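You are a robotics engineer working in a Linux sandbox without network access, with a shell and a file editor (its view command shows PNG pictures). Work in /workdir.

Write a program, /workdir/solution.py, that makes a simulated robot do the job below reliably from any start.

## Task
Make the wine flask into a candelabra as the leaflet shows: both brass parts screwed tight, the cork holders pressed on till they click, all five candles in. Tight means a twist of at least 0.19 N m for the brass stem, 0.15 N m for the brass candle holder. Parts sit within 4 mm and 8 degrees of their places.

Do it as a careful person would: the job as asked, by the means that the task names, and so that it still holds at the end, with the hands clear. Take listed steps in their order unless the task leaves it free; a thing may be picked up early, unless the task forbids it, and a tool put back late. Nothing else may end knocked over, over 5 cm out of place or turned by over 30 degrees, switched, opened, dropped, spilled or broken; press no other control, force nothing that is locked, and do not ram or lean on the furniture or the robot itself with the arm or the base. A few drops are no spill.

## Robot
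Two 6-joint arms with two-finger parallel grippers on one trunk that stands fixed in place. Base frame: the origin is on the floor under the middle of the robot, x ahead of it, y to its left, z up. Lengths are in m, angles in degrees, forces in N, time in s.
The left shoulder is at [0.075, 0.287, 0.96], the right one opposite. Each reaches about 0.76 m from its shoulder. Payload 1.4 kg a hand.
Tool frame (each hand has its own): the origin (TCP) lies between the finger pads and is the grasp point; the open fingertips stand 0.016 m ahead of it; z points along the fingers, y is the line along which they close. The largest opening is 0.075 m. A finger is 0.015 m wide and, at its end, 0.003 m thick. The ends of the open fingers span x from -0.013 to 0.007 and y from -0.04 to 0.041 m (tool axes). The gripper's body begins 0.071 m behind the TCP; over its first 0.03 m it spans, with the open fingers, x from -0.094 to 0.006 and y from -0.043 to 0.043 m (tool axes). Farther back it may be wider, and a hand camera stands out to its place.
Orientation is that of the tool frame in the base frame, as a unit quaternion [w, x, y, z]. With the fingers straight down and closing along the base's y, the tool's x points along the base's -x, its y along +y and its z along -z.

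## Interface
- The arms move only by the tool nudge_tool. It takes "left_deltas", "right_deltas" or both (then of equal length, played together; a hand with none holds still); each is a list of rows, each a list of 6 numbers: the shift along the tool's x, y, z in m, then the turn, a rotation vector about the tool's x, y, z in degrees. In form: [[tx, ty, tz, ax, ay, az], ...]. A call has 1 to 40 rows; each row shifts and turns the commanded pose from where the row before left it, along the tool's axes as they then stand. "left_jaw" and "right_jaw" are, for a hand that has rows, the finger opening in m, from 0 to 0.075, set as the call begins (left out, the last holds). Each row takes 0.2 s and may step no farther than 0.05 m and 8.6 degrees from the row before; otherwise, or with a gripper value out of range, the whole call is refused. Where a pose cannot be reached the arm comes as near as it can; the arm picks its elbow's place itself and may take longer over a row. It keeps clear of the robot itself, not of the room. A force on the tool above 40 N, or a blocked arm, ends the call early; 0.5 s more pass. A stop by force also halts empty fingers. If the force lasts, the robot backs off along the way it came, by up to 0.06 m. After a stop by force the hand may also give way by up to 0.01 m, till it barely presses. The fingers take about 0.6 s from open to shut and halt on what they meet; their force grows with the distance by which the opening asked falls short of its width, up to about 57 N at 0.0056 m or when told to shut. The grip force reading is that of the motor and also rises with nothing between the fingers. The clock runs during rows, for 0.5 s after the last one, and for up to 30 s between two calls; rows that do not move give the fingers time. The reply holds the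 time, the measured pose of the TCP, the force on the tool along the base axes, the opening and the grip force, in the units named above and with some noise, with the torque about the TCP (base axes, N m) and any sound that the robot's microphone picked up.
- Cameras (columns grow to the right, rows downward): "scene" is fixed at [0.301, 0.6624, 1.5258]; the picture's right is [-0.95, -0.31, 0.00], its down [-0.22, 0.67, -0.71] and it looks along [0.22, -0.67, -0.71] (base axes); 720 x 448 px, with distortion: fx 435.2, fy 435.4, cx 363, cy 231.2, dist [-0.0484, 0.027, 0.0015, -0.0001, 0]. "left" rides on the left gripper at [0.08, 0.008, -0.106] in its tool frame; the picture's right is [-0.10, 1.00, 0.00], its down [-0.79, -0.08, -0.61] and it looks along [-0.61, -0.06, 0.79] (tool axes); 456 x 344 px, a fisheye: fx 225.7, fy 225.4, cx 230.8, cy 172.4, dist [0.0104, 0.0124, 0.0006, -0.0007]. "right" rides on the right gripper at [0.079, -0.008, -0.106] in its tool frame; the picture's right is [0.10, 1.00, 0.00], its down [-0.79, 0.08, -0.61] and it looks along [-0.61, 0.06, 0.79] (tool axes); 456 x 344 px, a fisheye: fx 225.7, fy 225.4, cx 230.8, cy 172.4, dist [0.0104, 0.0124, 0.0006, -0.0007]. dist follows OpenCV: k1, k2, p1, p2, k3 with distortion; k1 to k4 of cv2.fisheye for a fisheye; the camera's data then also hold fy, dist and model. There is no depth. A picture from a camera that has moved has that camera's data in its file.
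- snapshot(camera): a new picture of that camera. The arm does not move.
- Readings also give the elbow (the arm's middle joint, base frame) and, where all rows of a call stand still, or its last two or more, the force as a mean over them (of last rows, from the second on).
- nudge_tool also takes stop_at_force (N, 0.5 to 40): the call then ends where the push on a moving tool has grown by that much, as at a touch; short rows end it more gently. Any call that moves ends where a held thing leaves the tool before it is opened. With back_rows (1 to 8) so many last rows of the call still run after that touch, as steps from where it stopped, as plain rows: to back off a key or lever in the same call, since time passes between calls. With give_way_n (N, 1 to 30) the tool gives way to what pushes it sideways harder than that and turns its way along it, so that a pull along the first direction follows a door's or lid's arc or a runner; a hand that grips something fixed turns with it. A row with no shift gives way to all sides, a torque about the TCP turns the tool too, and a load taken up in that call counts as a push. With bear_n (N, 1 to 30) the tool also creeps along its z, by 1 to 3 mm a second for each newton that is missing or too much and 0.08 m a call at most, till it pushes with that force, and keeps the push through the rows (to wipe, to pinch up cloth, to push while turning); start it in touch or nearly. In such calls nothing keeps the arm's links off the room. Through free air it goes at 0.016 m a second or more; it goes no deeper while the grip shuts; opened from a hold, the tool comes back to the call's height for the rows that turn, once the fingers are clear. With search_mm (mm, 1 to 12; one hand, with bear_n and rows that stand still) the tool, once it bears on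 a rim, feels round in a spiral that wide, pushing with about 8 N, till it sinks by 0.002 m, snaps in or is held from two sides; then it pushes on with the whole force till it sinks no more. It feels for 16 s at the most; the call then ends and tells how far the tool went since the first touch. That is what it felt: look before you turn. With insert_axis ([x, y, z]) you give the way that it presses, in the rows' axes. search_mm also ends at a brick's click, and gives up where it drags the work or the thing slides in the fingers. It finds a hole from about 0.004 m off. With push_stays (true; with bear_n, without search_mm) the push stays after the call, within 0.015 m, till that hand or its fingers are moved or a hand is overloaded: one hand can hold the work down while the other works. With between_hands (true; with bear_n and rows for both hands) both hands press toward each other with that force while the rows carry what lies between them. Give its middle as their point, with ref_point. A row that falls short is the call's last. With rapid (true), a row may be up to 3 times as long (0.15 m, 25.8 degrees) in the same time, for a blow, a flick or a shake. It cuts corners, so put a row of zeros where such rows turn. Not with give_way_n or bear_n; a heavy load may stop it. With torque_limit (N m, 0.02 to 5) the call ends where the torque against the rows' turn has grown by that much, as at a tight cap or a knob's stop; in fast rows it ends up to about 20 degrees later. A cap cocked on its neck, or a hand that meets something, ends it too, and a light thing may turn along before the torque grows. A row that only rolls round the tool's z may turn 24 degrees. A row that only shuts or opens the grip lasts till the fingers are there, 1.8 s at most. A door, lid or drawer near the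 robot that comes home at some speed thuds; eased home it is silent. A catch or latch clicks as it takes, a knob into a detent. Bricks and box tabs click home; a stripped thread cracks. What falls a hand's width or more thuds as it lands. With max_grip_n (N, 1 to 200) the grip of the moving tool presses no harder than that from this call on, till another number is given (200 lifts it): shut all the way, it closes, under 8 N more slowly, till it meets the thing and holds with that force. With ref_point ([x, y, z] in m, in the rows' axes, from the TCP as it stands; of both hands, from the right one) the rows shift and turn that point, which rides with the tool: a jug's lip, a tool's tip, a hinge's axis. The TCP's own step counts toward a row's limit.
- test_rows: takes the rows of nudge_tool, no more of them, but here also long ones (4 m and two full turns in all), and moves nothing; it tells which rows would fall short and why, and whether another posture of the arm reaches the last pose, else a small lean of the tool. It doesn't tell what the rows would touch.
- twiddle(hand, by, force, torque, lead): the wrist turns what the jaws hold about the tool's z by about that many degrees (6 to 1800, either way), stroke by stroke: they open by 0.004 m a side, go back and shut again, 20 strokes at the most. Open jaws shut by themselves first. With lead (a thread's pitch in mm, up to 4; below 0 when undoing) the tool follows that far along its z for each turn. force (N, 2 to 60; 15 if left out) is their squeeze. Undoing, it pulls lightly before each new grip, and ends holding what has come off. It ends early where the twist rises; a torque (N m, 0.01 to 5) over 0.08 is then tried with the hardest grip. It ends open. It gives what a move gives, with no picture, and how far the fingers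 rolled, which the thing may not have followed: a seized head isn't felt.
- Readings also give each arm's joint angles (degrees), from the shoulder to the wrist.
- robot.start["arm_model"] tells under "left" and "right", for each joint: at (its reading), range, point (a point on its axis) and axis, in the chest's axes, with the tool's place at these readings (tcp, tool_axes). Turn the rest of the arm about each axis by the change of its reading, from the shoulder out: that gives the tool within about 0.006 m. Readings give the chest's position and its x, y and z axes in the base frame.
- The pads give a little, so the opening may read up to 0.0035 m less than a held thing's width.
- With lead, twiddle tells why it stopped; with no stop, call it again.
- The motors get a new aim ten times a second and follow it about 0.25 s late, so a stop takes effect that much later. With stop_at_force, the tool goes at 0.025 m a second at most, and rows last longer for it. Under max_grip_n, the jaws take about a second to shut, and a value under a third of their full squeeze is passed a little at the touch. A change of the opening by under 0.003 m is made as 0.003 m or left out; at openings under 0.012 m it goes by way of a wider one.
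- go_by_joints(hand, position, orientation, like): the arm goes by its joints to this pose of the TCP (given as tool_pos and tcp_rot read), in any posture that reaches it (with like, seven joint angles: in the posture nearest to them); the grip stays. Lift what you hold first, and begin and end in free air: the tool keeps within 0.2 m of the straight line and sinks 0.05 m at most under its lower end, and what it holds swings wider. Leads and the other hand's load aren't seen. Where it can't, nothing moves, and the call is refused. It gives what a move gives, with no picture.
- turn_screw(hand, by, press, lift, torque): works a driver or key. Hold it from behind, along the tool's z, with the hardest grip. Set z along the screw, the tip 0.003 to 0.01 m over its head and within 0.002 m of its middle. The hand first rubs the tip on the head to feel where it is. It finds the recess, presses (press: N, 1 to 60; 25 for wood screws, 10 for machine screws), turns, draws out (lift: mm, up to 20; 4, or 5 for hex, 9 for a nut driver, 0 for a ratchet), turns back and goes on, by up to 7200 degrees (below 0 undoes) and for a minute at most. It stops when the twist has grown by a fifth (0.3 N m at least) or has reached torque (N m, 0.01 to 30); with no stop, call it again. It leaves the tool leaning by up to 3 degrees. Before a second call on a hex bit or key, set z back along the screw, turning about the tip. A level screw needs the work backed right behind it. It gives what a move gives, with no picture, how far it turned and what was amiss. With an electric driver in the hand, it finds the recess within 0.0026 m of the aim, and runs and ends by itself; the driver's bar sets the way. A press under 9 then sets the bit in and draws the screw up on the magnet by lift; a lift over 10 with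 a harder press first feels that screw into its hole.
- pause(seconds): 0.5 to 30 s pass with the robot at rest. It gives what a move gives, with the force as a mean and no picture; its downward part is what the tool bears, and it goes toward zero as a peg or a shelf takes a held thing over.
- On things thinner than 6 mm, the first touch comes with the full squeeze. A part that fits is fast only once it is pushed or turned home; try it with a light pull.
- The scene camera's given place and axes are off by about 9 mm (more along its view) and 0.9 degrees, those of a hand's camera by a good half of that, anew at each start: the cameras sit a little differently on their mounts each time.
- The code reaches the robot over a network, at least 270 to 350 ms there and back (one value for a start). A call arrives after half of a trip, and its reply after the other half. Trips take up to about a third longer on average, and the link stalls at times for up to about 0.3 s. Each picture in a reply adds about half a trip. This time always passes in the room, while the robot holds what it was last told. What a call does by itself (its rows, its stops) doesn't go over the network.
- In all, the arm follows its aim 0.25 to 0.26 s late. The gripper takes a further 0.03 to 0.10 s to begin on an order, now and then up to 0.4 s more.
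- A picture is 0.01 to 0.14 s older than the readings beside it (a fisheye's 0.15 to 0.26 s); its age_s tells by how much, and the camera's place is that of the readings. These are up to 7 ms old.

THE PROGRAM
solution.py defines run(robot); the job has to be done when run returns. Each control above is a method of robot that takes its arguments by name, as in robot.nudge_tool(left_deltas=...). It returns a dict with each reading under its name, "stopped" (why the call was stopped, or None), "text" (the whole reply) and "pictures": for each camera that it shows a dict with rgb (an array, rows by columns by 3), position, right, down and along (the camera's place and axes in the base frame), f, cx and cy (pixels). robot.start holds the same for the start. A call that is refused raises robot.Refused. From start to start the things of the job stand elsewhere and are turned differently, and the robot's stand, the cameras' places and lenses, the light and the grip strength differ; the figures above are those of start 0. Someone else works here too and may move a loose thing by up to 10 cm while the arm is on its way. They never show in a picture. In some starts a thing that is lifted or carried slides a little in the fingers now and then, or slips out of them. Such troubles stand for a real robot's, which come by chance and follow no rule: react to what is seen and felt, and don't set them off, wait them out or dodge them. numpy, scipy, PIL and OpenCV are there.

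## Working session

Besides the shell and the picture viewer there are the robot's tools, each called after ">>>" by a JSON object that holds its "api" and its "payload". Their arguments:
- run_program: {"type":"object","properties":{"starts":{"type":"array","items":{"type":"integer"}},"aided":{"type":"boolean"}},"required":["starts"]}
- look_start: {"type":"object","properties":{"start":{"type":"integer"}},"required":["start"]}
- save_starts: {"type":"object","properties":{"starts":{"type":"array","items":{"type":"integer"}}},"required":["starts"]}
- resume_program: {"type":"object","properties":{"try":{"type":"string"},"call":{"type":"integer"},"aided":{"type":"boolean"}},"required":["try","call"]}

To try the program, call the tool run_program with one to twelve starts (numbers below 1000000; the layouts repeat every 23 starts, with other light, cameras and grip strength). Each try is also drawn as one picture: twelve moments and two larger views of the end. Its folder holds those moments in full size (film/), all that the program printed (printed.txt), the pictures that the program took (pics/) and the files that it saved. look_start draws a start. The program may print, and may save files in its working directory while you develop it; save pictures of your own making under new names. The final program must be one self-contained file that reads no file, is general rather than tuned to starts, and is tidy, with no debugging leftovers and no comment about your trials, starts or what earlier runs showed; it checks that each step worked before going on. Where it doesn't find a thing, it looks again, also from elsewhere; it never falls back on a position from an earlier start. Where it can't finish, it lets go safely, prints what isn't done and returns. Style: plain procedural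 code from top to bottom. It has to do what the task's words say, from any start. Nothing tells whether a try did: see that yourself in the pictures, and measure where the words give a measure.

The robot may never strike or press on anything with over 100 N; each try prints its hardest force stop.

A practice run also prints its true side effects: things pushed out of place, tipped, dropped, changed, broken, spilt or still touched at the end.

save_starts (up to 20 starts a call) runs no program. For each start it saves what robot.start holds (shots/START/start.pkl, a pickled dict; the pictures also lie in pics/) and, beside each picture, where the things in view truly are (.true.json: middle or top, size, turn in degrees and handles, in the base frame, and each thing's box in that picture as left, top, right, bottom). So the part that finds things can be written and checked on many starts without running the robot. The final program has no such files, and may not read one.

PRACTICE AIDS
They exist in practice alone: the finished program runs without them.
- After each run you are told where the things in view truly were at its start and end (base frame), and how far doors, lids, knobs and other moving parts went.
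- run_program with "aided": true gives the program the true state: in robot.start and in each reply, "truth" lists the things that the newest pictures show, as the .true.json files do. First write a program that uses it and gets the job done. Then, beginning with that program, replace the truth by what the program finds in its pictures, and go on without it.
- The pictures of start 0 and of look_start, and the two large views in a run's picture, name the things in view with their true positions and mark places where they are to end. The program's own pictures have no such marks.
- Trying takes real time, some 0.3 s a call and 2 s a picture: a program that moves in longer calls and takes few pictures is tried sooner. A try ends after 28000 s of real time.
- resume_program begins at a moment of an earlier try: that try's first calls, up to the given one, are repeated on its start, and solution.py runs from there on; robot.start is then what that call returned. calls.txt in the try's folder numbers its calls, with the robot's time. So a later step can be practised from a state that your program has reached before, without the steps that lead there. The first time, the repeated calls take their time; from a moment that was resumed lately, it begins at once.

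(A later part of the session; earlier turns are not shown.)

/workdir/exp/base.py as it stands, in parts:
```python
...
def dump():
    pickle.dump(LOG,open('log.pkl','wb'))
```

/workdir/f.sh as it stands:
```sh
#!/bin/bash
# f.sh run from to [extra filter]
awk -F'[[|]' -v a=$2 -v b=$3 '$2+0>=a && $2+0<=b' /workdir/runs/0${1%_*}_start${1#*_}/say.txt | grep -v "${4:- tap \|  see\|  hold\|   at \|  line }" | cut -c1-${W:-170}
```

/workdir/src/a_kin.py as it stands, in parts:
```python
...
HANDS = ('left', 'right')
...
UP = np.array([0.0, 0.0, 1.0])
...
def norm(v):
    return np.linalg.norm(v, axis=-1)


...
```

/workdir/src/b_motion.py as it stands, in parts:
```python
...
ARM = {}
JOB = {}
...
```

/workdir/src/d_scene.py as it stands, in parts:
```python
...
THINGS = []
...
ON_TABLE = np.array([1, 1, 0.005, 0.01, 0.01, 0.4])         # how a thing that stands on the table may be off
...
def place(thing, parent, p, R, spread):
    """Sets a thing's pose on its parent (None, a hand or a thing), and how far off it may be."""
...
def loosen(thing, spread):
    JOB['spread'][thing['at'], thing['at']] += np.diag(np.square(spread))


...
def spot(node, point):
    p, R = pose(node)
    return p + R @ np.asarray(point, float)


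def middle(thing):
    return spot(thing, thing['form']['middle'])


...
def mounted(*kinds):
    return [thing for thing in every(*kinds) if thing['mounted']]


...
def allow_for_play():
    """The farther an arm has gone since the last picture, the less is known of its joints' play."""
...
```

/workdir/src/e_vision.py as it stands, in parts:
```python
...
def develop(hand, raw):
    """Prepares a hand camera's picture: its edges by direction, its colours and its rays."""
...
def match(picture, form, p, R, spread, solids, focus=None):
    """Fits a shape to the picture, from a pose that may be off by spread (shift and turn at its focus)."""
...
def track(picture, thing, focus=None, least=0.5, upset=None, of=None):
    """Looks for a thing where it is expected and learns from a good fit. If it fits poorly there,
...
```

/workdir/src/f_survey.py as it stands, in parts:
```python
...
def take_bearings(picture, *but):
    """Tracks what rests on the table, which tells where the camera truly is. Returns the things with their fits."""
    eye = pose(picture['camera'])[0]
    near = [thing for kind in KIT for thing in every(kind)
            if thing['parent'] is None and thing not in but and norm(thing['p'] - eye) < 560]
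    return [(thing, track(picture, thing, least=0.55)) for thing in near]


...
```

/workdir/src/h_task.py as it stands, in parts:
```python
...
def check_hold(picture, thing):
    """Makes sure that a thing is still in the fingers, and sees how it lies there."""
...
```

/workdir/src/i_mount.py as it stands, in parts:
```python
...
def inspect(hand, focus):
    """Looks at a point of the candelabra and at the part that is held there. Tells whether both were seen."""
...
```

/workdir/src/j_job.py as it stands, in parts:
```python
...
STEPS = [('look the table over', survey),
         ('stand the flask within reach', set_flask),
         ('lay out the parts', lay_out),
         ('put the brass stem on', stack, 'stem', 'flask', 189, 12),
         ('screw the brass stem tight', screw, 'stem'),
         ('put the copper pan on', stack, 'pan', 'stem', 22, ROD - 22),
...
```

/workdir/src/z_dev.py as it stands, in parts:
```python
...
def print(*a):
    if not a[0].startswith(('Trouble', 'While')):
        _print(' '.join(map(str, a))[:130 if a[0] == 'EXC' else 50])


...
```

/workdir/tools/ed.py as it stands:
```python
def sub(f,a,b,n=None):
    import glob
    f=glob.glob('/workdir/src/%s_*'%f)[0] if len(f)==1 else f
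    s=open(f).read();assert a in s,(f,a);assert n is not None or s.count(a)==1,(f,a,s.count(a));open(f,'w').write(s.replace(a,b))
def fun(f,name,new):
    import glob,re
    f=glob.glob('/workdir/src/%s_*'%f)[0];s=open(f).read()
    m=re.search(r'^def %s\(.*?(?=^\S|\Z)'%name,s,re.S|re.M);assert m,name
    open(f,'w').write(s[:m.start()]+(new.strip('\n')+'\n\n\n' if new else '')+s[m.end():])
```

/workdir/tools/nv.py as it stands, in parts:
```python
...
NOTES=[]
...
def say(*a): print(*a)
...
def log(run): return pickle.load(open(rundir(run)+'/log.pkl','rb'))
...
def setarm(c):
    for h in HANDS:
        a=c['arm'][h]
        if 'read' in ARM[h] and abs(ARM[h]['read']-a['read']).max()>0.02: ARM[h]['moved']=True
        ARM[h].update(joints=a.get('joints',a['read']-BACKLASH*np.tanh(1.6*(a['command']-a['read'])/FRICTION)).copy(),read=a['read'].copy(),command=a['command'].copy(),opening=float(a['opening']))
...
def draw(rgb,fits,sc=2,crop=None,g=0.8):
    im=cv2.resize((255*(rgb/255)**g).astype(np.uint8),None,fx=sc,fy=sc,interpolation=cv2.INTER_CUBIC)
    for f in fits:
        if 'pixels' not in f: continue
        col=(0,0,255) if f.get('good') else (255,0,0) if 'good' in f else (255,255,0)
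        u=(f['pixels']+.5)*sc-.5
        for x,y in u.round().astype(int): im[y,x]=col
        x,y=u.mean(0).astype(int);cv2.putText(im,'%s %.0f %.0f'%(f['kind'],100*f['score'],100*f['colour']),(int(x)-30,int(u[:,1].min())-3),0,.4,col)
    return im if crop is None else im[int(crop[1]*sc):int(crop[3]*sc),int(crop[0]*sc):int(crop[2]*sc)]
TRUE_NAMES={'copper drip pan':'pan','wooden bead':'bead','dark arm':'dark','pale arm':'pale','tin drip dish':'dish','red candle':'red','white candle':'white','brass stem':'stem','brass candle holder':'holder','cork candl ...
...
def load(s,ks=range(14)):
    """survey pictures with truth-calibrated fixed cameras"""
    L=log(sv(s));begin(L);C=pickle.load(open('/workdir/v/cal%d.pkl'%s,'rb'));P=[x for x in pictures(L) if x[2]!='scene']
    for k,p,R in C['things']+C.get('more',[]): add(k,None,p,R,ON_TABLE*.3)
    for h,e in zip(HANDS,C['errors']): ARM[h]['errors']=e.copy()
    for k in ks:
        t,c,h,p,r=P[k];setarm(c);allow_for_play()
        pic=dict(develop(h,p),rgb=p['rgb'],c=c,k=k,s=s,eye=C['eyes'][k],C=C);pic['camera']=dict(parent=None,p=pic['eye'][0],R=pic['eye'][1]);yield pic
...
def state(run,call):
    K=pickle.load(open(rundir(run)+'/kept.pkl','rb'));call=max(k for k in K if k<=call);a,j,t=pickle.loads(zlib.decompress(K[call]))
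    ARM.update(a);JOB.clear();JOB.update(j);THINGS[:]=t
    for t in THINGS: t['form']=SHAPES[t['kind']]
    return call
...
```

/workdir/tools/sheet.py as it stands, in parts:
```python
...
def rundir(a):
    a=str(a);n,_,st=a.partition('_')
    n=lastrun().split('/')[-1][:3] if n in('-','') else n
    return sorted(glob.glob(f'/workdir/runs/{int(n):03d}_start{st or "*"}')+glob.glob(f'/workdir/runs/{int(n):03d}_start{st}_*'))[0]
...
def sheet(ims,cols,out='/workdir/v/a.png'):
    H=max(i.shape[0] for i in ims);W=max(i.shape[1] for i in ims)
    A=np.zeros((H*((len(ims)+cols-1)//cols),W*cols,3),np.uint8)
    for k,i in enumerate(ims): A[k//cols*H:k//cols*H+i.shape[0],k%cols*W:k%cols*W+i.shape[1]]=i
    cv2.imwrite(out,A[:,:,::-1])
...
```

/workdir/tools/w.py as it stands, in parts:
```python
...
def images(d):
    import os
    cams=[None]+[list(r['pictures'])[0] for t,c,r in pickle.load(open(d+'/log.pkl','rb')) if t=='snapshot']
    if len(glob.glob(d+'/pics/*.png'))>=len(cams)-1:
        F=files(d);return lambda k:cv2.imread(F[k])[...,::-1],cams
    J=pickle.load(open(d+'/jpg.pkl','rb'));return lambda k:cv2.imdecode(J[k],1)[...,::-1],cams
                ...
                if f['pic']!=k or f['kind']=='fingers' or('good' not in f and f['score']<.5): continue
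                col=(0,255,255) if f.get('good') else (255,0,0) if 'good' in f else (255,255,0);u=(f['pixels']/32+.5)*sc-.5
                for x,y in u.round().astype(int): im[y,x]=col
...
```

```bash
cd /workdir && mkdir -p old/src041 && cp src/* old/src041/ && cat tools/sheet.py && python3 - <<'P'
import pickle
L=pickle.load(open('runs/041_start48/log.pkl','rb'))
for t,c,r in L:
    if t=='snapshot' and c['pic']==216:
        print(c['call'],r.keys()); 
        for x in r['truth']: print(x)
        print(r['pictures'])
P
./f.sh 41_48 0 5000 "xxxx" | grep -n "" | awk -F'[|\\]]' '$2+0>=208 && $2+0<=228' | cut -d: -f2- | grep -v " tap " | head -90
```

```text
import sys,glob,pickle,numpy as np,cv2
def lastrun(): return sorted(glob.glob('/workdir/runs/*'))[-1]
def rundir(a):
    a=str(a);n,_,st=a.partition('_')
    n=lastrun().split('/')[-1][:3] if n in('-','') else n
    return sorted(glob.glob(f'/workdir/runs/{int(n):03d}_start{st or "*"}')+glob.glob(f'/workdir/runs/{int(n):03d}_start{st}_*'))[0]
def pics(d):
    L=pickle.load(open(d+'/log.pkl','rb'))
    return [(t,c,p) for t,_,r in L[1:] for c,p in r.get('pictures',{}).items()]
def sheet(ims,cols,out='/workdir/v/a.png'):
    H=max(i.shape[0] for i in ims);W=max(i.shape[1] for i in ims)
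    A=np.zeros((H*((len(ims)+cols-1)//cols),W*cols,3),np.uint8)
    for k,i in enumerate(ims): A[k//cols*H:k//cols*H+i.shape[0],k%cols*W:k%cols*W+i.shape[1]]=i
    cv2.imwrite(out,A[:,:,::-1])
if __name__=='__main__':
    P=pics(rundir(sys.argv[1]));sel=eval(sys.argv[2]) if sys.argv[2]!='all' else range(len(P));sc=float(sys.argv[3]);cols=int(sys.argv[4])
    crop=eval(sys.argv[5]) if len(sys.argv)>5 else None
    ims=[]
    for k in sel:
        t,c,p=P[k];im=np.array(p['rgb'])
        if crop: im=im[crop[1]:crop[3],crop[0]:crop[2]]
        elif c=='scene' and any(P[j][1]!='scene' for j in sel): im=cv2.resize(im,(456,284),interpolation=cv2.INTER_AREA)
        im=cv2.resize(im,None,fx=sc,fy=sc,interpolation=cv2.INTER_CUBIC if sc>1 else cv2.INTER_AREA)
        cv2.putText(im,f'{k} {c} {t[5:]}',(3,12),0,0.45,(255,255,0),1);ims.append(im)
    sheet(ims,cols);print(len(P))
759 dict_keys(['stopped', 'text', 'taken', 'truth', 'pictures'])
{'name': 'copper drip pan', 'centre': [0.39, 0.017, 0.951], 'size': [0.058, 0.058, 0.01], 'yaw': -6.0, 'tilt': 0, 'foot_top_z': [0.946, 0.956]}
{'name': 'wooden bead', 'centre': [0.39, 0.016, 0.982], 'size': [0.026, 0.026, 0.024], 'yaw': -90.0, 'tilt': 0, 'foot_top_z': [0.97, 0.994]}
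{'name': 'dark arm', 'centre': [0.39, 0.017, 0.969], 'size': [0.2, 0.018, 0.026], 'yaw': 66.0, 'tilt': 0, 'foot_top_z': [0.956, 0.982]}
{'name': 'pale arm', 'centre': [0.39, 0.017, 0.969], 'size': [0.2, 0.018, 0.026], 'yaw': 156.0, 'tilt': 0, 'foot_top_z': [0.956, 0.982]}
{'name': 'tin drip dish', 'centre': [0.416, -0.179, 0.744], 'size': [0.044, 0.044, 0.009], 'yaw': 173.0, 'tilt': 0, 'foot_top_z': [0.74, 0.749]}
{'name': 'red candle', 'centre': [0.592, -0.226, 0.787], 'size': [0.013, 0.013, 0.085], 'yaw': -108.0, 'tilt': 0, 'foot_top_z': [0.745, 0.83]}
{'name': 'red candle', 'centre': [0.581, -0.26, 0.787], 'size': [0.013, 0.013, 0.085], 'yaw': -108.0, 'tilt': 0, 'foot_top_z': [0.745, 0.83]}
{'name': 'tin drip dish', 'centre': [0.465, -0.016, 0.992], 'size': [0.044, 0.044, 0.009], 'yaw': 63.0, 'tilt': 0, 'foot_top_z': [0.988, 0.997]}
{'name': 'red candle', 'centre': [0.569, -0.294, 0.787], 'size': [0.013, 0.013, 0.085], 'yaw': -108.0, 'tilt': 0, 'foot_top_z': [0.745, 0.83]}
{'name': 'tin drip dish', 'centre': [0.39, 0.017, 0.999], 'size': [0.044, 0.044, 0.009], 'yaw': 14.0, 'tilt': 0, 'foot_top_z': [0.994, 1.003]}
{'name': 'red candle', 'centre': [0.558, -0.328, 0.787], 'size': [0.013, 0.013, 0.085], 'yaw': -108.0, 'tilt': 0, 'foot_top_z': [0.745, 0.83]}
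{'name': 'tin drip dish', 'centre': [0.483, 0.089, 0.744], 'size': [0.044, 0.044, 0.009], 'yaw': -40.0, 'tilt': 0, 'foot_top_z': [0.74, 0.749]}
{'name': 'white candle', 'centre': [0.547, -0.362, 0.787], 'size': [0.013, 0.013, 0.085], 'yaw': -108.0, 'tilt': 0, 'foot_top_z': [0.745, 0.83]}
{'name': 'brass stem', 'centre': [0.39, 0.016, 0.965], 'size': [0.036, 0.036, 0.082], 'yaw': -78.0, 'tilt': 0, 'foot_top_z': [0.924, 1.006]}
{'name': 'brass candle holder', 'centre': [0.39, 0.016, 1.011], 'size': [0.028, 0.028, 0.028], 'yaw': -37.0, 'tilt': 0, 'foot_top_z': [0.997, 1.025]}
{'name': 'cork candle holder', 'centre': [0.486, -0.432, 0.754], 'size': [0.024, 0.024, 0.028], 'yaw': 129.0, 'tilt': 0, 'foot_top_z': [0.74, 0.768]}
{'left': {'position': array([0.3778, 0.0803, 1.0484]), 'right': array([0.7392, 0.6717, 0.0487]), 'down': array([ 0.1503, -0.2351,  0.9602]), 'along': array([ 0.6565, -0.7025, -0.2748]), 'f': 225.7, 'cx': 230.8, 'cy': 172.4, 'fy': 225.4, 'dist': array([ 0.0104,  0.0124,  0.0006, -0.0007]), 'model': 'fisheye', 'age_s': 0.207}}
[736|208] cross [0.56 0.41 0.5  0.56 0.52 0.42 0.4  0.48 0.61 0.79 1.25 1.26 1.39 0.96 0.71 0.53 0.54 0.63 0.51 0.5  0.51 0.41 0.52 0.61 0.84 1.58 1.64 1.48 1.05 0.78]
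[736|208]   heading [-113.6, 156.4]
[739|209] cross [1.3  1.28 0.73 0.62 0.58 0.48 0.45 0.48 0.43 0.42 0.43 0.47 0.48 0.65 1.27 1.27 1.17 0.68 0.63 0.62 0.49 0.46 0.46 0.45 0.44 0.48 0.51 0.59 0.76 1.47]
[739|209]   heading [66.3, -23.7]
[739|209] STEP put a drip dish on a peg
[739|209] bring dish 4.33
[739|209] fetch dish left [364. 407. 745.] pitch 35.00
[743|210]   at 50 [ 3.  -2.2 48.7] moved [ 0. -0.  0.]
[745|211]   at 20 [ 1.8 -0.6 20.9] moved [ 0.  0. -0.]
[747|212]   at 0.30 [-1.2 -0.7 -0. ] moved [ 0.  0. -0.]
[749|212]   got 41.40 [ 0.7 -0.1  1.1]
[751|213]   hold l 0.60 2 False [ 5.2 -0.1 17.9] [-0.59 -0.01 -0.81]
[752|213]   watch 5.12 255.00 10.00
[754|214]   see pale l 0.71 2 False
[754|214]   hold l 0.54 8 False [ 4.9 -0.2 18.6] [-0.58 -0.01 -0.81]
[755|215]   see pale r 0.54 2 False
[755|215]   hold r 0.47 8 False [ 4.2 -0.2 19.5] [-0.58 -0.01 -0.81]
[755|215]   line [ 4.82  2.46 16.08] miss 6.12 askew 1.0
[759|216]   see pale l 0.79 3 False
[759|216]   hold l 0.57 4 True [ 0.1 -0.4 26.4] [-0.55 -0.   -0.84]
[760|217]   see pale r 0.64 3 False
[760|217]   hold r 0.47 2 True [-4.6 -0.3 25.3] [-0.56  0.01 -0.83]
[760|217]   line [ 7.34 -6.16  5.69] miss 9.92 askew 1.7
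[765|218]   see pale l 0.57 1 False
[765|218]   hold l 0.61 1 True [-1.3 -0.4 28.5] [-0.55 -0.   -0.84]
[766|219]   see pale r 0.64 2 False
[766|219]   hold r 0.32 2 False [-1.3 -0.4 28.6] [-0.55 -0.   -0.84]
[766|219]   line [-0.37  0.56  0.02] miss 0.67 askew 1.0
[770|220]   see pale l 0.81 1 False
[770|220]   hold l 0.60 0 False [-1.5 -0.4 28.8] [-0.55 -0.   -0.84]
[771|221]   see pale r 0.57 1 False
[771|221]   hold r 0.44 7 True [-1.5 -0.4 28.8] [-0.55 -0.   -0.84]
[771|221]   line [-0.59  0.53  9.49] miss 0.14 askew 2.0
[774|222]   see pale l 0.80 1 False
[774|222]   hold l 0.62 0 False [-1.6 -0.4 28.9] [-0.55 -0.   -0.84]
[775|223]   see pale r 0.59 1 False
[775|223]   hold r 0.41 9 True [-1.6 -0.4 28.9] [-0.55 -0.   -0.84]
[775|223]   line [-0.1   0.34  5.68] miss 0.22 askew 1.7
[779|224]   see pale l 0.70 2 False
[779|224]   hold l 0.60 0 False [-1.5 -0.4 28.9] [-0.54 -0.   -0.84]
[780|225]   see pale r 0.63 1 False
[780|225]   hold r 0.30 5 False [-1.5 -0.4 28.9] [-0.54 -0.   -0.84]
[780|225]   DIP dish 0 [ 1.   0.3 -3.1] [ 0.2  0.9  1.4 -0.6  0.4  0.4]
[787|226]   see pale l 0.74 3 False
[787|226]   hold l 0.62 0 False [-1.5 -0.4 28.8] [-0.55 -0.   -0.84]
[788|227]   see pale r 0.63 1 False
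[788|227]   hold r 0.43 7 True [-1.5 -0.4 28.8] [-0.55 -0.   -0.84]
[788|227]   down [ 5.2 -4.5  7.1] [-0.4 -1.1 -0.7]
[795|228]   see pale l 0.64 3 False
[795|228]   hold l 0.63 0 False [-1.5 -0.4 28.9] [-0.54 -0.   -0.84]
```

```bash
cd /workdir && cat > tools/rp.py <<'P'
# rp.py tag runs [kinds] [v]: open-loop replay of the pictures taken while parts are put on; error of held part against its base
from nv import *
import nv,re,os
from w import images
if os.environ.get('EXTRA'): exec(open(os.environ['EXTRA']).read(),nv.__dict__)
V=len(sys.argv)>4
nv.say=print if V else lambda *a:None
def episodes(run):
    S=open(rundir(run)+'/say.txt').read().split('\n');E=[];cur=None
    for l in S:
        m=re.match(r'\[(\d+)\|(\d+)\] +(\S+) *(.*)',l)
        if not m: continue
        call,pic,w,rest=int(m[1]),int(m[2]),m[3],m[4]
        if w=='bring': cur=dict(call=call,pic0=pic+1,kind=rest.split()[0],marks=[]);E.append(cur)
        elif cur and w in('line','DIP','down','skew','no'): cur['marks'].append((pic,w))
        elif w in('ON','TROUBLE','STEP'): cur=None
    return [e for e in E if e['marks']]
def replay_episode(run,L,get,e):
    state(run,e['call']);args=[]
    nv.mount=lambda *a:args.extend(a);nv.search=lambda *a:None
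    st=STEPS[JOB['steps']];(nv.set_candle if st[1] is nv.review else st[1])(*st[2:])
    if not args: return []
    kind,base,seat,entry=args;marks=dict(e['marks']);last=max(marks)
    shots=[(c,r) for t,c,r in L if t=='snapshot' and e['pic0']<=c['pic']<=last]
    held=[next((t for t in pickle.loads(c['things'])[0] if t['parent'] in HANDS),None) for c,r in shots]
    first=next(h for h in held if h);thing=next(t for t in THINGS if t['number']==first['number']);hand=first['parent'];out=[];T={}
    for (c,r),h in zip(shots,held):
        setarm(c);cam=list(r['pictures'])[0];n0=len(NOTES)
        def photo(hh,c=c,r=r,cam=cam):
            allow_for_play();return dict(nv.develop(cam,dict(r['pictures'][cam],rgb=get(c['pic']))),pic=c['pic'])
        nv.photograph=photo
        if not h:
            pic=photo(cam);nv.track(pic,ARM[hand]['fingers'],least=.45);nv.take_bearings(pic,thing);nv.track(pic,thing,least=.42,upset=8*ON_TABLE)
        elif thing['parent']!=hand:
            place(thing,hand,h['p'],h['R'],nv.IN_FINGERS);ARM[hand]['held']=thing;nv.check_hold(photo(cam),thing)
        else:
            w=marks.get(c['pic']+(cam=='left'),'line')
            if w=='DIP' and cam=='left': loosen(mounted('flask')[0],.4*ON_TABLE)
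            try: ok=nv.inspect(cam,spot(base,seat+dict(down=0,no=0,skew=14).get(w,entry)*UP))
            except RuntimeError: break
            if cam=='left': T={};oks=[]
            oks.append(ok)
            for x in r.get('truth') or []: T.setdefault(TRUE_NAMES.get(x['name'],'flask' if 'flask' in x['name'] else ''),[]).append(np.array(x['centre'])*1e3)
            if cam=='right':
                near=lambda t:min(T.get(t['kind'],[np.full(3,np.nan)]),key=lambda p:norm(p-middle(t)))
                err=(middle(thing)-near(thing))-(middle(base)-near(base))
                out.append(dict(run=run,pic=c['pic'],call=e['call'],kind=kind,w=w,err=err,oks=oks,hand=hand,p=thing['p'].copy()))
                if V: print('====',c['pic'],w,'err',err.round(1),oks)
        if not V: NOTES.clear()
    return out
if __name__=='__main__':
    out=[]
    for run in sys.argv[2].split():
        run,_,pic=run.partition(':');L=log(run);get,cams=images(rundir(run))
        for e in episodes(run):
            if (sys.argv[3]=='all' or e['kind'] in sys.argv[3].split()) and (not pic or e['pic0']<=int(pic)<=e['marks'][-1][0]):
                out+=replay_episode(run,L,get,e)
    if V and sys.argv[4]!='v':
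        ims=[draw(get(k),[f for p,t,f in NOTES if p['pic']==k],float(sys.argv[5]),eval(sys.argv[7]) if len(sys.argv)>7 else None) for k in eval('['+sys.argv[4]+']')];sheet(ims,int(sys.argv[6]))
    if not V: pickle.dump(out,open('/workdir/v/rp_%s.pkl'%sys.argv[1],'wb'))
P
cat > tools/rs.py <<'P'
# rs.py tags...: statistics of replays
import sys,glob,pickle,numpy as np
np.set_printoptions(precision=1,suppress=True,linewidth=200)
for tag in sys.argv[1:]:
    O=[o for f in glob.glob('/workdir/v/rp_%s_*.pkl'%tag) for o in pickle.load(open(f,'rb')) if np.isfinite(o['err']).all()];print('---',tag,len(O))
    for k in 'stem pan dark pale bead dish holder cork red white'.split():
        Q=[o for o in O if o['kind']==k]
        if not Q: continue
        E=np.array([o['err'] for o in Q]);m=np.median(E,0);lat=np.linalg.norm(E[:,:2],axis=1);dz=abs(E[:,2]-m[2]);bad=(lat>2.5)|(dz>2.5);B={}
        for o,b,l,z in zip(Q,bad,lat,dz):
            if b: B.setdefault((o['run'][3:],o['call']),[]).append((o['pic'],max(l,z)))
        own=np.mean([o['oks'][o['hand']=='right'] for o in Q]);wa=np.mean([o['oks'][o['hand']=='left'] for o in Q])
        print('%-6s n%4d lat %.2f z %.1f±%.2f bad %3d seen %.2f %.2f'%(k,len(Q),np.sqrt((lat[~bad]**2).mean()),m[2],np.sqrt((dz[~bad]**2).mean()),bad.sum(),own,wa),' '.join('%s:%dx%d(%.0f)'%(r,v[0][0],len(v),max(x[1] for x in v)) for (r,c),v in B.items())[:420])
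P
cat > rp.sh <<'P'
#!/bin/bash
# rp.sh tag kinds
cd /workdir; rm -f v/rp_$1_*
./py tools/rp.py $1_a "${A:-41_5 41_27 41_30 41_31 41_40 41_44}" "$2" & ./py tools/rp.py $1_b "${B:-41_47 41_48 41_52 41_55 41_59 41_69}" "$2"; wait; ./py tools/rs.py $1
P
chmod +x rp.sh; time ./py tools/rp.py x 41_48:216 all v | head -40
```

```text
  hold l 0.60 2 False [ 5.2 -0.1 17.9] [-0.59 -0.01 -0.81]
  see pale l 0.71 2 False
  hold l 0.54 8 False [ 4.9 -0.2 18.6] [-0.58 -0.01 -0.81]
  see pale r 0.54 2 False
  hold r 0.47 8 False [ 4.2 -0.2 19.5] [-0.58 -0.01 -0.81]
==== 215 line err [ 3.4 -1.3 -0.2] [np.True_, np.True_]
  see pale l 0.79 3 False
  hold l 0.57 4 True [ 0.1 -0.4 26.4] [-0.55 -0.   -0.84]
  see pale r 0.65 2 False
  hold r 0.31 4 False [ 0.1 -0.4 26.4] [-0.55 -0.   -0.84]
==== 217 line err [ 8.4 -5.7 -3.2] [np.True_, False]
  see pale l 0.78 1 False
  hold l 0.62 1 False [-0.5 -0.4 27.3] [-0.55 -0.   -0.84]
  see pale r 0.64 1 False
  hold r 0.38 2 True [-0.5 -0.4 27.3] [-0.55 -0.   -0.84]
==== 219 line err [ 7.9 -6.1 -3.5] [np.True_, False]
  see pale l 0.81 1 False
  hold l 0.59 0 False [-0.8 -0.4 27.7] [-0.55 -0.   -0.84]
  see pale r 0.57 2 False
  hold r 0.52 17 False [-0.4 -0.4 26.9] [-0.55  0.   -0.84]
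==== 221 line err [ 7.8 -5.3 -2.4] [np.True_, np.True_]
  see pale l 0.80 1 False
  hold l 0.62 1 False [-0.6 -0.4 27.3] [-0.55  0.   -0.84]
  see pale r 0.59 2 False
  hold r 0.40 2 True [-0.5 -0.4 27.3] [-0.55  0.   -0.84]
==== 223 line err [ 7.6 -5.8 -3.5] [np.True_, False]
  see pale l 0.60 2 False
  hold l 0.61 0 False [-0.6 -0.4 27.5] [-0.55 -0.   -0.84]
  see pale r 0.64 1 False
  hold r 0.41 5 True [-0.6 -0.4 27.5] [-0.55 -0.   -0.84]
==== 225 DIP err [ 8.2 -5.4 -3.6] [np.True_, False]
  see pale l 0.76 2 False
  hold l 0.62 0 False [-0.7 -0.4 27.7] [-0.55 -0.   -0.84]
  see pale r 0.63 1 False
  hold r 0.47 9 True [-9.8 -0.4 24.2] [-0.41 -0.05 -0.91]
==== 227 down err [10.9 -9.4  3. ] [np.True_, np.True_]
  see pale l 0.59 3 False
  hold l 0.63 5 True [-1.8 -0.4 29.2] [-0.54 -0.01 -0.84]
  see pale r 0.62 1 False
  hold r 0.29 4 False [-1.7 -0.4 29.2] [-0.54 -0.01 -0.84]
real	0m5.345s
user	0m4.942s
sys	0m0.414s
```

```bash
cd /workdir && time ./rp.sh base all
```

```text
--- base 982
pan    n  80 lat 1.11 z -0.4±0.93 bad  33 seen 0.97 0.97 47:81x6(6) 48:69x7(13) 55:79x7(11) 59:55x8(8) 31:57x5(11)
dark   n  68 lat 1.05 z -0.2±0.56 bad  10 seen 0.74 1.00 55:106x5(6) 31:73x5(7)
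pale   n 158 lat 0.88 z -0.1±0.49 bad  39 seen 0.99 1.00 31:94x32(12) 31:178x7(7)
bead   n  67 lat 0.77 z -0.4±0.62 bad   7 seen 1.00 1.00 69:162x1(5) 5:163x3(10) 31:226x3(15)
dish   n 411 lat 1.33 z 0.1±0.61 bad  89 seen 0.97 0.89 47:218x12(6) 47:342x2(3) 48:215x18(14) 48:263x8(25) 55:173x20(14) 55:322x1(4) 5:175x2(3) 5:278x1(9) 27:183x6(26) 27:292x1(3) 30:304x8(20) 40:208x2(7) 40:246x7(8) 44:261x1(3)
holder n  94 lat 0.81 z 0.2±0.44 bad  17 seen 1.00 0.96 52:179x10(7) 30:195x7(7)
red    n   1 lat 0.65 z 0.7±0.00 bad   0 seen 1.00 1.00 
white  n 103 lat 0.88 z 1.2±0.77 bad  20 seen 1.00 1.00 59:411x10(19) 31:503x10(12)
real	5m14.248s
user	10m14.439s
sys	0m3.690s
```

```bash
cd /workdir && ./py tools/rp.py x 41_48:69 all v | head -24; ./f.sh 41_48 0 5000 "xxxx" | awk -F'[|\\]]' '$2+0>=63 && $2+0<=73' | grep -v " tap "; ./py - <<'P'
import pickle,numpy as np
O=pickle.load(open('v/rp_base_a.pkl','rb'))
for k in 'stem','cork','red': print([ (o['run'],o['pic'],o['err']) for o in O if o['kind']==k][:2])
L=pickle.load(open('runs/041_start5/log.pkl','rb'))
print({x['name'] for t,c,r in L for x in r.get('truth') or []})
p=[o['pic'] for o in O if o['kind']=='cork'][0]
for t,c,r in L:
    if t=='snapshot' and c['pic'] in (p-1,p): print([(x['name'],x['centre']) for x in r['truth']])
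P
```

```text
  hold l 0.61 5 False [ 4.2 -0.  18. ] [-0.63  0.01 -0.77]
  see stem l 0.49 4 False
  hold l 0.60 3 False [ 3.9 -0.1 18.7] [-0.64  0.01 -0.77]
  see stem r 0.48 5 False
  hold r 0.60 1 True [ 7.7 -0.1 19.8] [-0.63 -0.01 -0.78]
==== 69 line err [ 0.5  0.5 -3.6] [np.True_, np.True_]
  see stem l 0.62 1 False
  hold l 0.57 19 False [ 4.7 -0.3 18. ] [-0.63 -0.02 -0.77]
  see stem r 0.55 5 False
  hold r 0.64 7 False [ 4.8 -0.3 18.2] [-0.63 -0.02 -0.78]
==== 71 line err [-0.5 -0.4 -3.7] [np.True_, np.True_]
  see stem l 0.57 1 False
  hold l 0.59 5 False [ 4.1 -0.3 18.7] [-0.63 -0.   -0.77]
  see stem r 0.81 2 False
  hold r 0.67 2 False [ 4.1 -0.3 18.7] [-0.63 -0.   -0.77]
==== 73 line err [-0.3 -0.3 -4.7] [np.True_, np.True_]
  see stem l 0.60 0 False
  hold l 0.60 3 False [ 3.7 -0.4 19.2] [-0.63  0.   -0.77]
  see stem r 0.82 1 False
  hold r 0.63 1 False [ 3.7 -0.4 19.2] [-0.63 -0.   -0.77]
==== 75 line err [-0.7  0.1 -4.7] [np.True_, np.True_]
  see stem l 0.62 1 False
  hold l 0.59 1 False [ 3.6 -0.4 19.4] [-0.63  0.   -0.77]
  see stem r 0.80 0 False
[232|63]   see stem l 0.70 6 False
[232|63]   see flask l 0.89 2 False
[232|63] STEP put the copper pan on
[232|63] bring pan 3.84
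[232|63] fetch pan left [476. 198. 745.] pitch 40.00
[235|64]   at 50 [ 2.4 -1.9 50. ] moved [ 0.1  0.1 -0. ]
[237|65]   at 20 [ 0.8 -1.5 21.2] moved [ 0.  0. -0.]
[239|66]   at 0.30 [-0.7 -1.7 -0.8] moved [-0.  0. -0.]
[241|66]   got 56.20 [-0.4 -0.8 -0.4]
[243|67]   hold l 0.61 5 False [ 4.2 -0.  18. ] [-0.63  0.01 -0.77]
[244|67]   watch 7.91 263.00 11.00
[246|68]   see stem l 0.49 4 False
[246|68]   hold l 0.60 3 False [ 3.9 -0.1 18.7] [-0.64  0.01 -0.77]
[247|69]   see stem r 0.48 5 False
[247|69]   hold r 0.60 1 True [ 7.7 -0.1 19.8] [-0.63 -0.01 -0.78]
[247|69]   line [-0.41  2.64 12.17] miss 1.81 askew 1.2
[251|70]   see stem l 0.62 1 False
[251|70]   hold l 0.57 19 False [ 4.7 -0.3 18. ] [-0.63 -0.02 -0.77]
[252|71]   see stem r 0.55 3 False
[252|71]   hold r 0.63 2 False [ 4.9 -0.3 17.8] [-0.63 -0.02 -0.77]
[252|71]   line [-0.48 -0.2   4.77] miss 0.59 askew 1.3
[257|72]   see stem l 0.57 1 False
[257|72]   hold l 0.59 4 False [ 4.3 -0.3 18.4] [-0.63 -0.   -0.77]
[258|73]   see stem r 0.46 3 False
[258|73]   hold r 0.67 1 False [ 4.3 -0.3 18.4] [-0.63 -0.   -0.77]
[258|73]   line [-0.13  0.74  4.32] miss 0.49 askew 1.3
[('41_5', 73, array([nan, nan, nan])), ('41_5', 75, array([nan, nan, nan]))]
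[('41_5', 310, array([nan, nan, nan])), ('41_5', 312, array([nan, nan, nan]))]
[('41_5', 372, array([nan, nan, nan])), ('41_5', 374, array([nan, nan, nan]))]
{'wooden bead', 'tin drip dish', 'brass stem', 'copper drip pan', 'red candle', 'white candle', 'brass candle holder', 'dark arm', 'pale arm'}
[('copper drip pan', [0.394, -0.015, 0.951]), ('wooden bead', [0.394, -0.015, 0.982]), ('dark arm', [0.394, -0.016, 0.969]), ('pale arm', [0.394, -0.015, 0.969]), ('tin drip dish', [0.394, -0.015, 0.999]), ('red candle', [0.445, -0.383, 0.787]), ('tin drip dish', [0.4, 0.069, 0.975]), ('red candle', [0.437, -0.419, 0.787]), ('tin drip dish', [0.479, -0.022, 0.975]), ('red candle', [0.43, -0.454, 0.787]), ('tin drip dish', [0.388, -0.1, 0.975]), ('red candle', [0.422, -0.489, 0.787]), ('tin drip dish', [0.309, -0.01, 0.975]), ('white candle', [0.414, -0.524, 0.787]), ('brass stem', [0.394, -0.016, 0.965]), ('brass candle holder', [0.394, -0.016, 1.011])]
[('copper drip pan', [0.394, -0.015, 0.951]), ('wooden bead', [0.394, -0.015, 0.982]), ('dark arm', [0.394, -0.016, 0.969]), ('pale arm', [0.394, -0.015, 0.969]), ('tin drip dish', [0.394, -0.015, 0.999]), ('red candle', [0.445, -0.383, 0.787]), ('tin drip dish', [0.4, 0.069, 0.975]), ('red candle', [0.437, -0.419, 0.787]), ('tin drip dish', [0.479, -0.022, 0.975]), ('red candle', [0.43, -0.454, 0.787]), ('tin drip dish', [0.388, -0.1, 0.975]), ('red candle', [0.422, -0.489, 0.787]), ('tin drip dish', [0.309, -0.01, 0.975]), ('white candle', [0.414, -0.524, 0.787]), ('brass stem', [0.394, -0.016, 0.965]), ('brass candle holder', [0.394, -0.016, 1.011])]
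```

```bash
cd /workdir && ./py tools/rp.py x 41_48:69 all "69,71,73,75,77,79,80,81" 2.2 4 "(150,100,300,260)" | grep "====" ;  ./py tools/ct.py 41_48 68 82 pan stem; ./f.sh 41_48 258 300
```

```text
==== 69 line err [ 0.5  0.5 -3.6] [np.True_, np.True_]
==== 71 line err [-0.5 -0.4 -3.7] [np.True_, np.True_]
==== 73 line err [-0.3 -0.3 -4.7] [np.True_, np.True_]
==== 75 line err [-0.7  0.1 -4.7] [np.True_, np.True_]
==== 77 DIP err [-0.1  0.1 -4.4] [np.True_, np.True_]
==== 79 down err [-0.5 -0.3 -5.5] [np.True_, np.True_]
==== 81 down err [10.8  7.3 -4.6] [False, np.True_]
246 68 l est-true [4.1 2.1 0.6] ref [2.9 3.4 0.7] true over [ 0.  2. 62.] [(np.float64(0.6), array([ 1. , -1.5, -0.7]))]
247 69 r est-true [4.9 1.8 0.3] ref [2.6 3.2 0.7] true over [ 0.  2. 62.] [(np.float64(0.6), array([-2.1,  1.6, -3.4]))]
251 70 l est-true [ 2.6  3.1 -2.7] ref [2.8 3.  0.8] true over [ 1.  0. 53.] [(np.float64(0.57), array([ 2.2, -3. ,  2.8]))]
252 71 r est-true [ 3.3  2.2 -0.2] ref [3.1 3.3 0.8] true over [ 1.  0. 53.] [(np.float64(0.63), array([-0. ,  0.8, -1.5]))]
257 72 l est-true [ 2.7  2.4 -0.9] ref [3.3 3.2 0.8] true over [ 1.  1. 53.] [(np.float64(0.59), array([ 1.5, -1.7, -0.5]))]
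258 73 r est-true [ 3.5  2.3 -0.9] ref [3.4 3.  0.8] true over [ 1.  1. 53.] [(np.float64(0.67), array([ 0.9,  0.7, -0.9]))]
260 74 l est-true [ 3.   2.7 -1.2] ref [3.5 3.  0.8] true over [ 1.  0. 53.] [(np.float64(0.6), array([ 1.1, -1.3, -0.5]))]
261 75 r est-true [ 3.3  2.5 -1.2] ref [3.6 2.9 0.8] true over [ 1.  0. 53.] [(np.float64(0.63), array([ 0.4,  0.6, -0.5]))]
264 76 l est-true [ 4.3  2.5 -1. ] ref [3.6 2.8 0.8] true over [ 1. -1. 44.] [(np.float64(0.59), array([ 0.5, -0.6, -0.3]))]
265 77 r est-true [ 4.3  2.3 -1. ] ref [3.8 2.8 0.8] true over [ 1. -1. 44.] [(np.float64(0.66), array([ 0.1,  1. , -0.4]))]
267 78 l est-true [ 4.   1.9 -2.1] ref [3.9 2.7 0.8] true over [ 1.  0. -9.] [(np.float64(0.61), array([-0.3,  0.4,  0.1]))]
268 79 r est-true [ 4.3  1.3 -0.7] ref [3.8 3.  0.7] true over [ 1.  0. -9.] [(np.float64(0.55), array([-0.9,  0.9, -1. ]))]
272 80 l est-true [3.6 2.  0.4] ref [3.3 2.6 0.7] true over [  0.   0. -14.] [(np.float64(0.62), array([ 0.2, -0.2,  0.1]))]
273 81 r est-true [4.1 2.  0.4] ref [3.2 2.7 0.6] true over [  0.   0. -14.] [(np.float64(0.58), array([ 0.7,  1.9, -1. ]))]
[265|77]   DIP pan 0 [-0.1 -0.7 -4.3] [ 0.1  0.9 -0.1 -0.1  0.3 -0. ]
[268|79]   down [ 1.3 -1.   3.5] [1.3 1.4 0.7]
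[273|81]   down [ 0.6 -0.1 -0.3] [-0.6 -0.2  0.3]
[277|82]   ON pan l 0.67 1.00 0.94 False [-0.1  0.3 -0.4] 0.40
[278|83]   ON pan r 0.53 1.00 0.93 False [-0.1 -0.  -0.1] 0.30
[278|83] STEP put the dark arm on
[278|83] shift dark 22.57 22
[278|83] fetch dark left [617. 257. 753.] pitch 45.00
[288|86]   got 4.40 [ 0.2 -0.3 -0. ]
[290|87] put dark [580.  45. 740.]
[299|90] bring dark 5.91
[299|90] fetch dark right [583.  46. 753.] pitch 40.00
```

View /workdir/v/a.png

```text
The path /workdir/v/a.png does not exist. Please provide a valid path.
```

```bash
cd /workdir && ./py tools/rp.py x 41_48:69 all "69,71,73,77,79,81" 3.5 3 "(170,60,290,180)" >/dev/null
```

```text
(no output)
```

View /workdir/v/a.png

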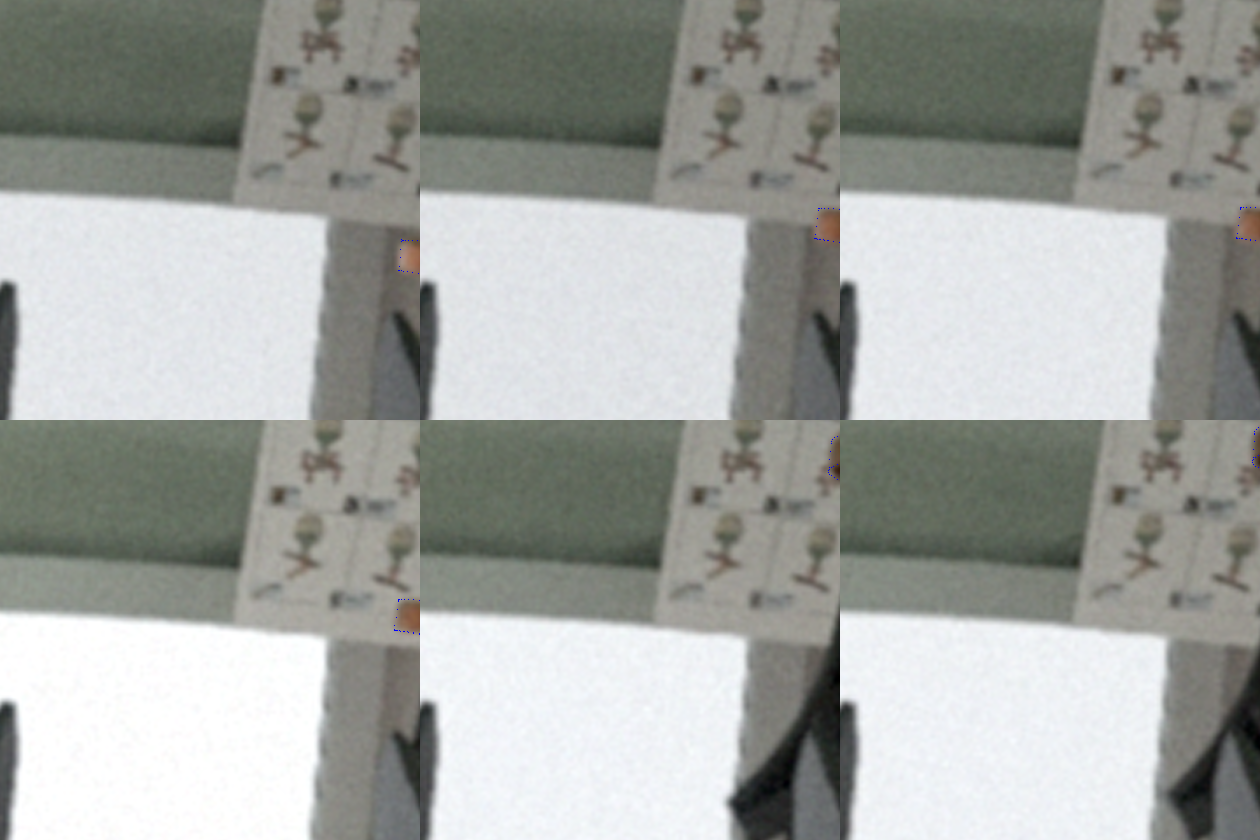

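```bash
cd /workdir && ./py - <<'P'
from ed import *
sub('tools/rp.py',"""        ims=[draw(get(k),[f for p,t,f in NOTES if p['pic']==k],float(sys.argv[5]),eval(sys.argv[7]) if len(sys.argv)>7 else None) for k in eval('['+sys.argv[4]+']')];sheet(ims,int(sys.argv[6]))""",
"""        ims=[];w=int(sys.argv[7])//2
        for k in eval('['+sys.argv[4]+']'):
            F=[f for p,t,f in NOTES if p['pic']==abs(k) and 'pixels' in f];x,y=F[-1]['pixels'].mean(0).clip(w,[456-w,344-w])
            ims.append(draw(get(abs(k)),F*(k>0),float(sys.argv[5]),(x-w,y-w,x+w,y+w)).copy());cv2.putText(ims[-1],str(k),(2,11),0,.4,(255,255,0))
        sheet(ims,int(sys.argv[6]))""")
sub('tools/nv.py',"col=(0,0,255) if f.get('good')","col=(0,255,255) if f.get('good')")
P
./py tools/rp.py x 41_48:69 all "69,71,73,77,79,81" 3 3 110 >/dev/null
```

```text
(no output)
```

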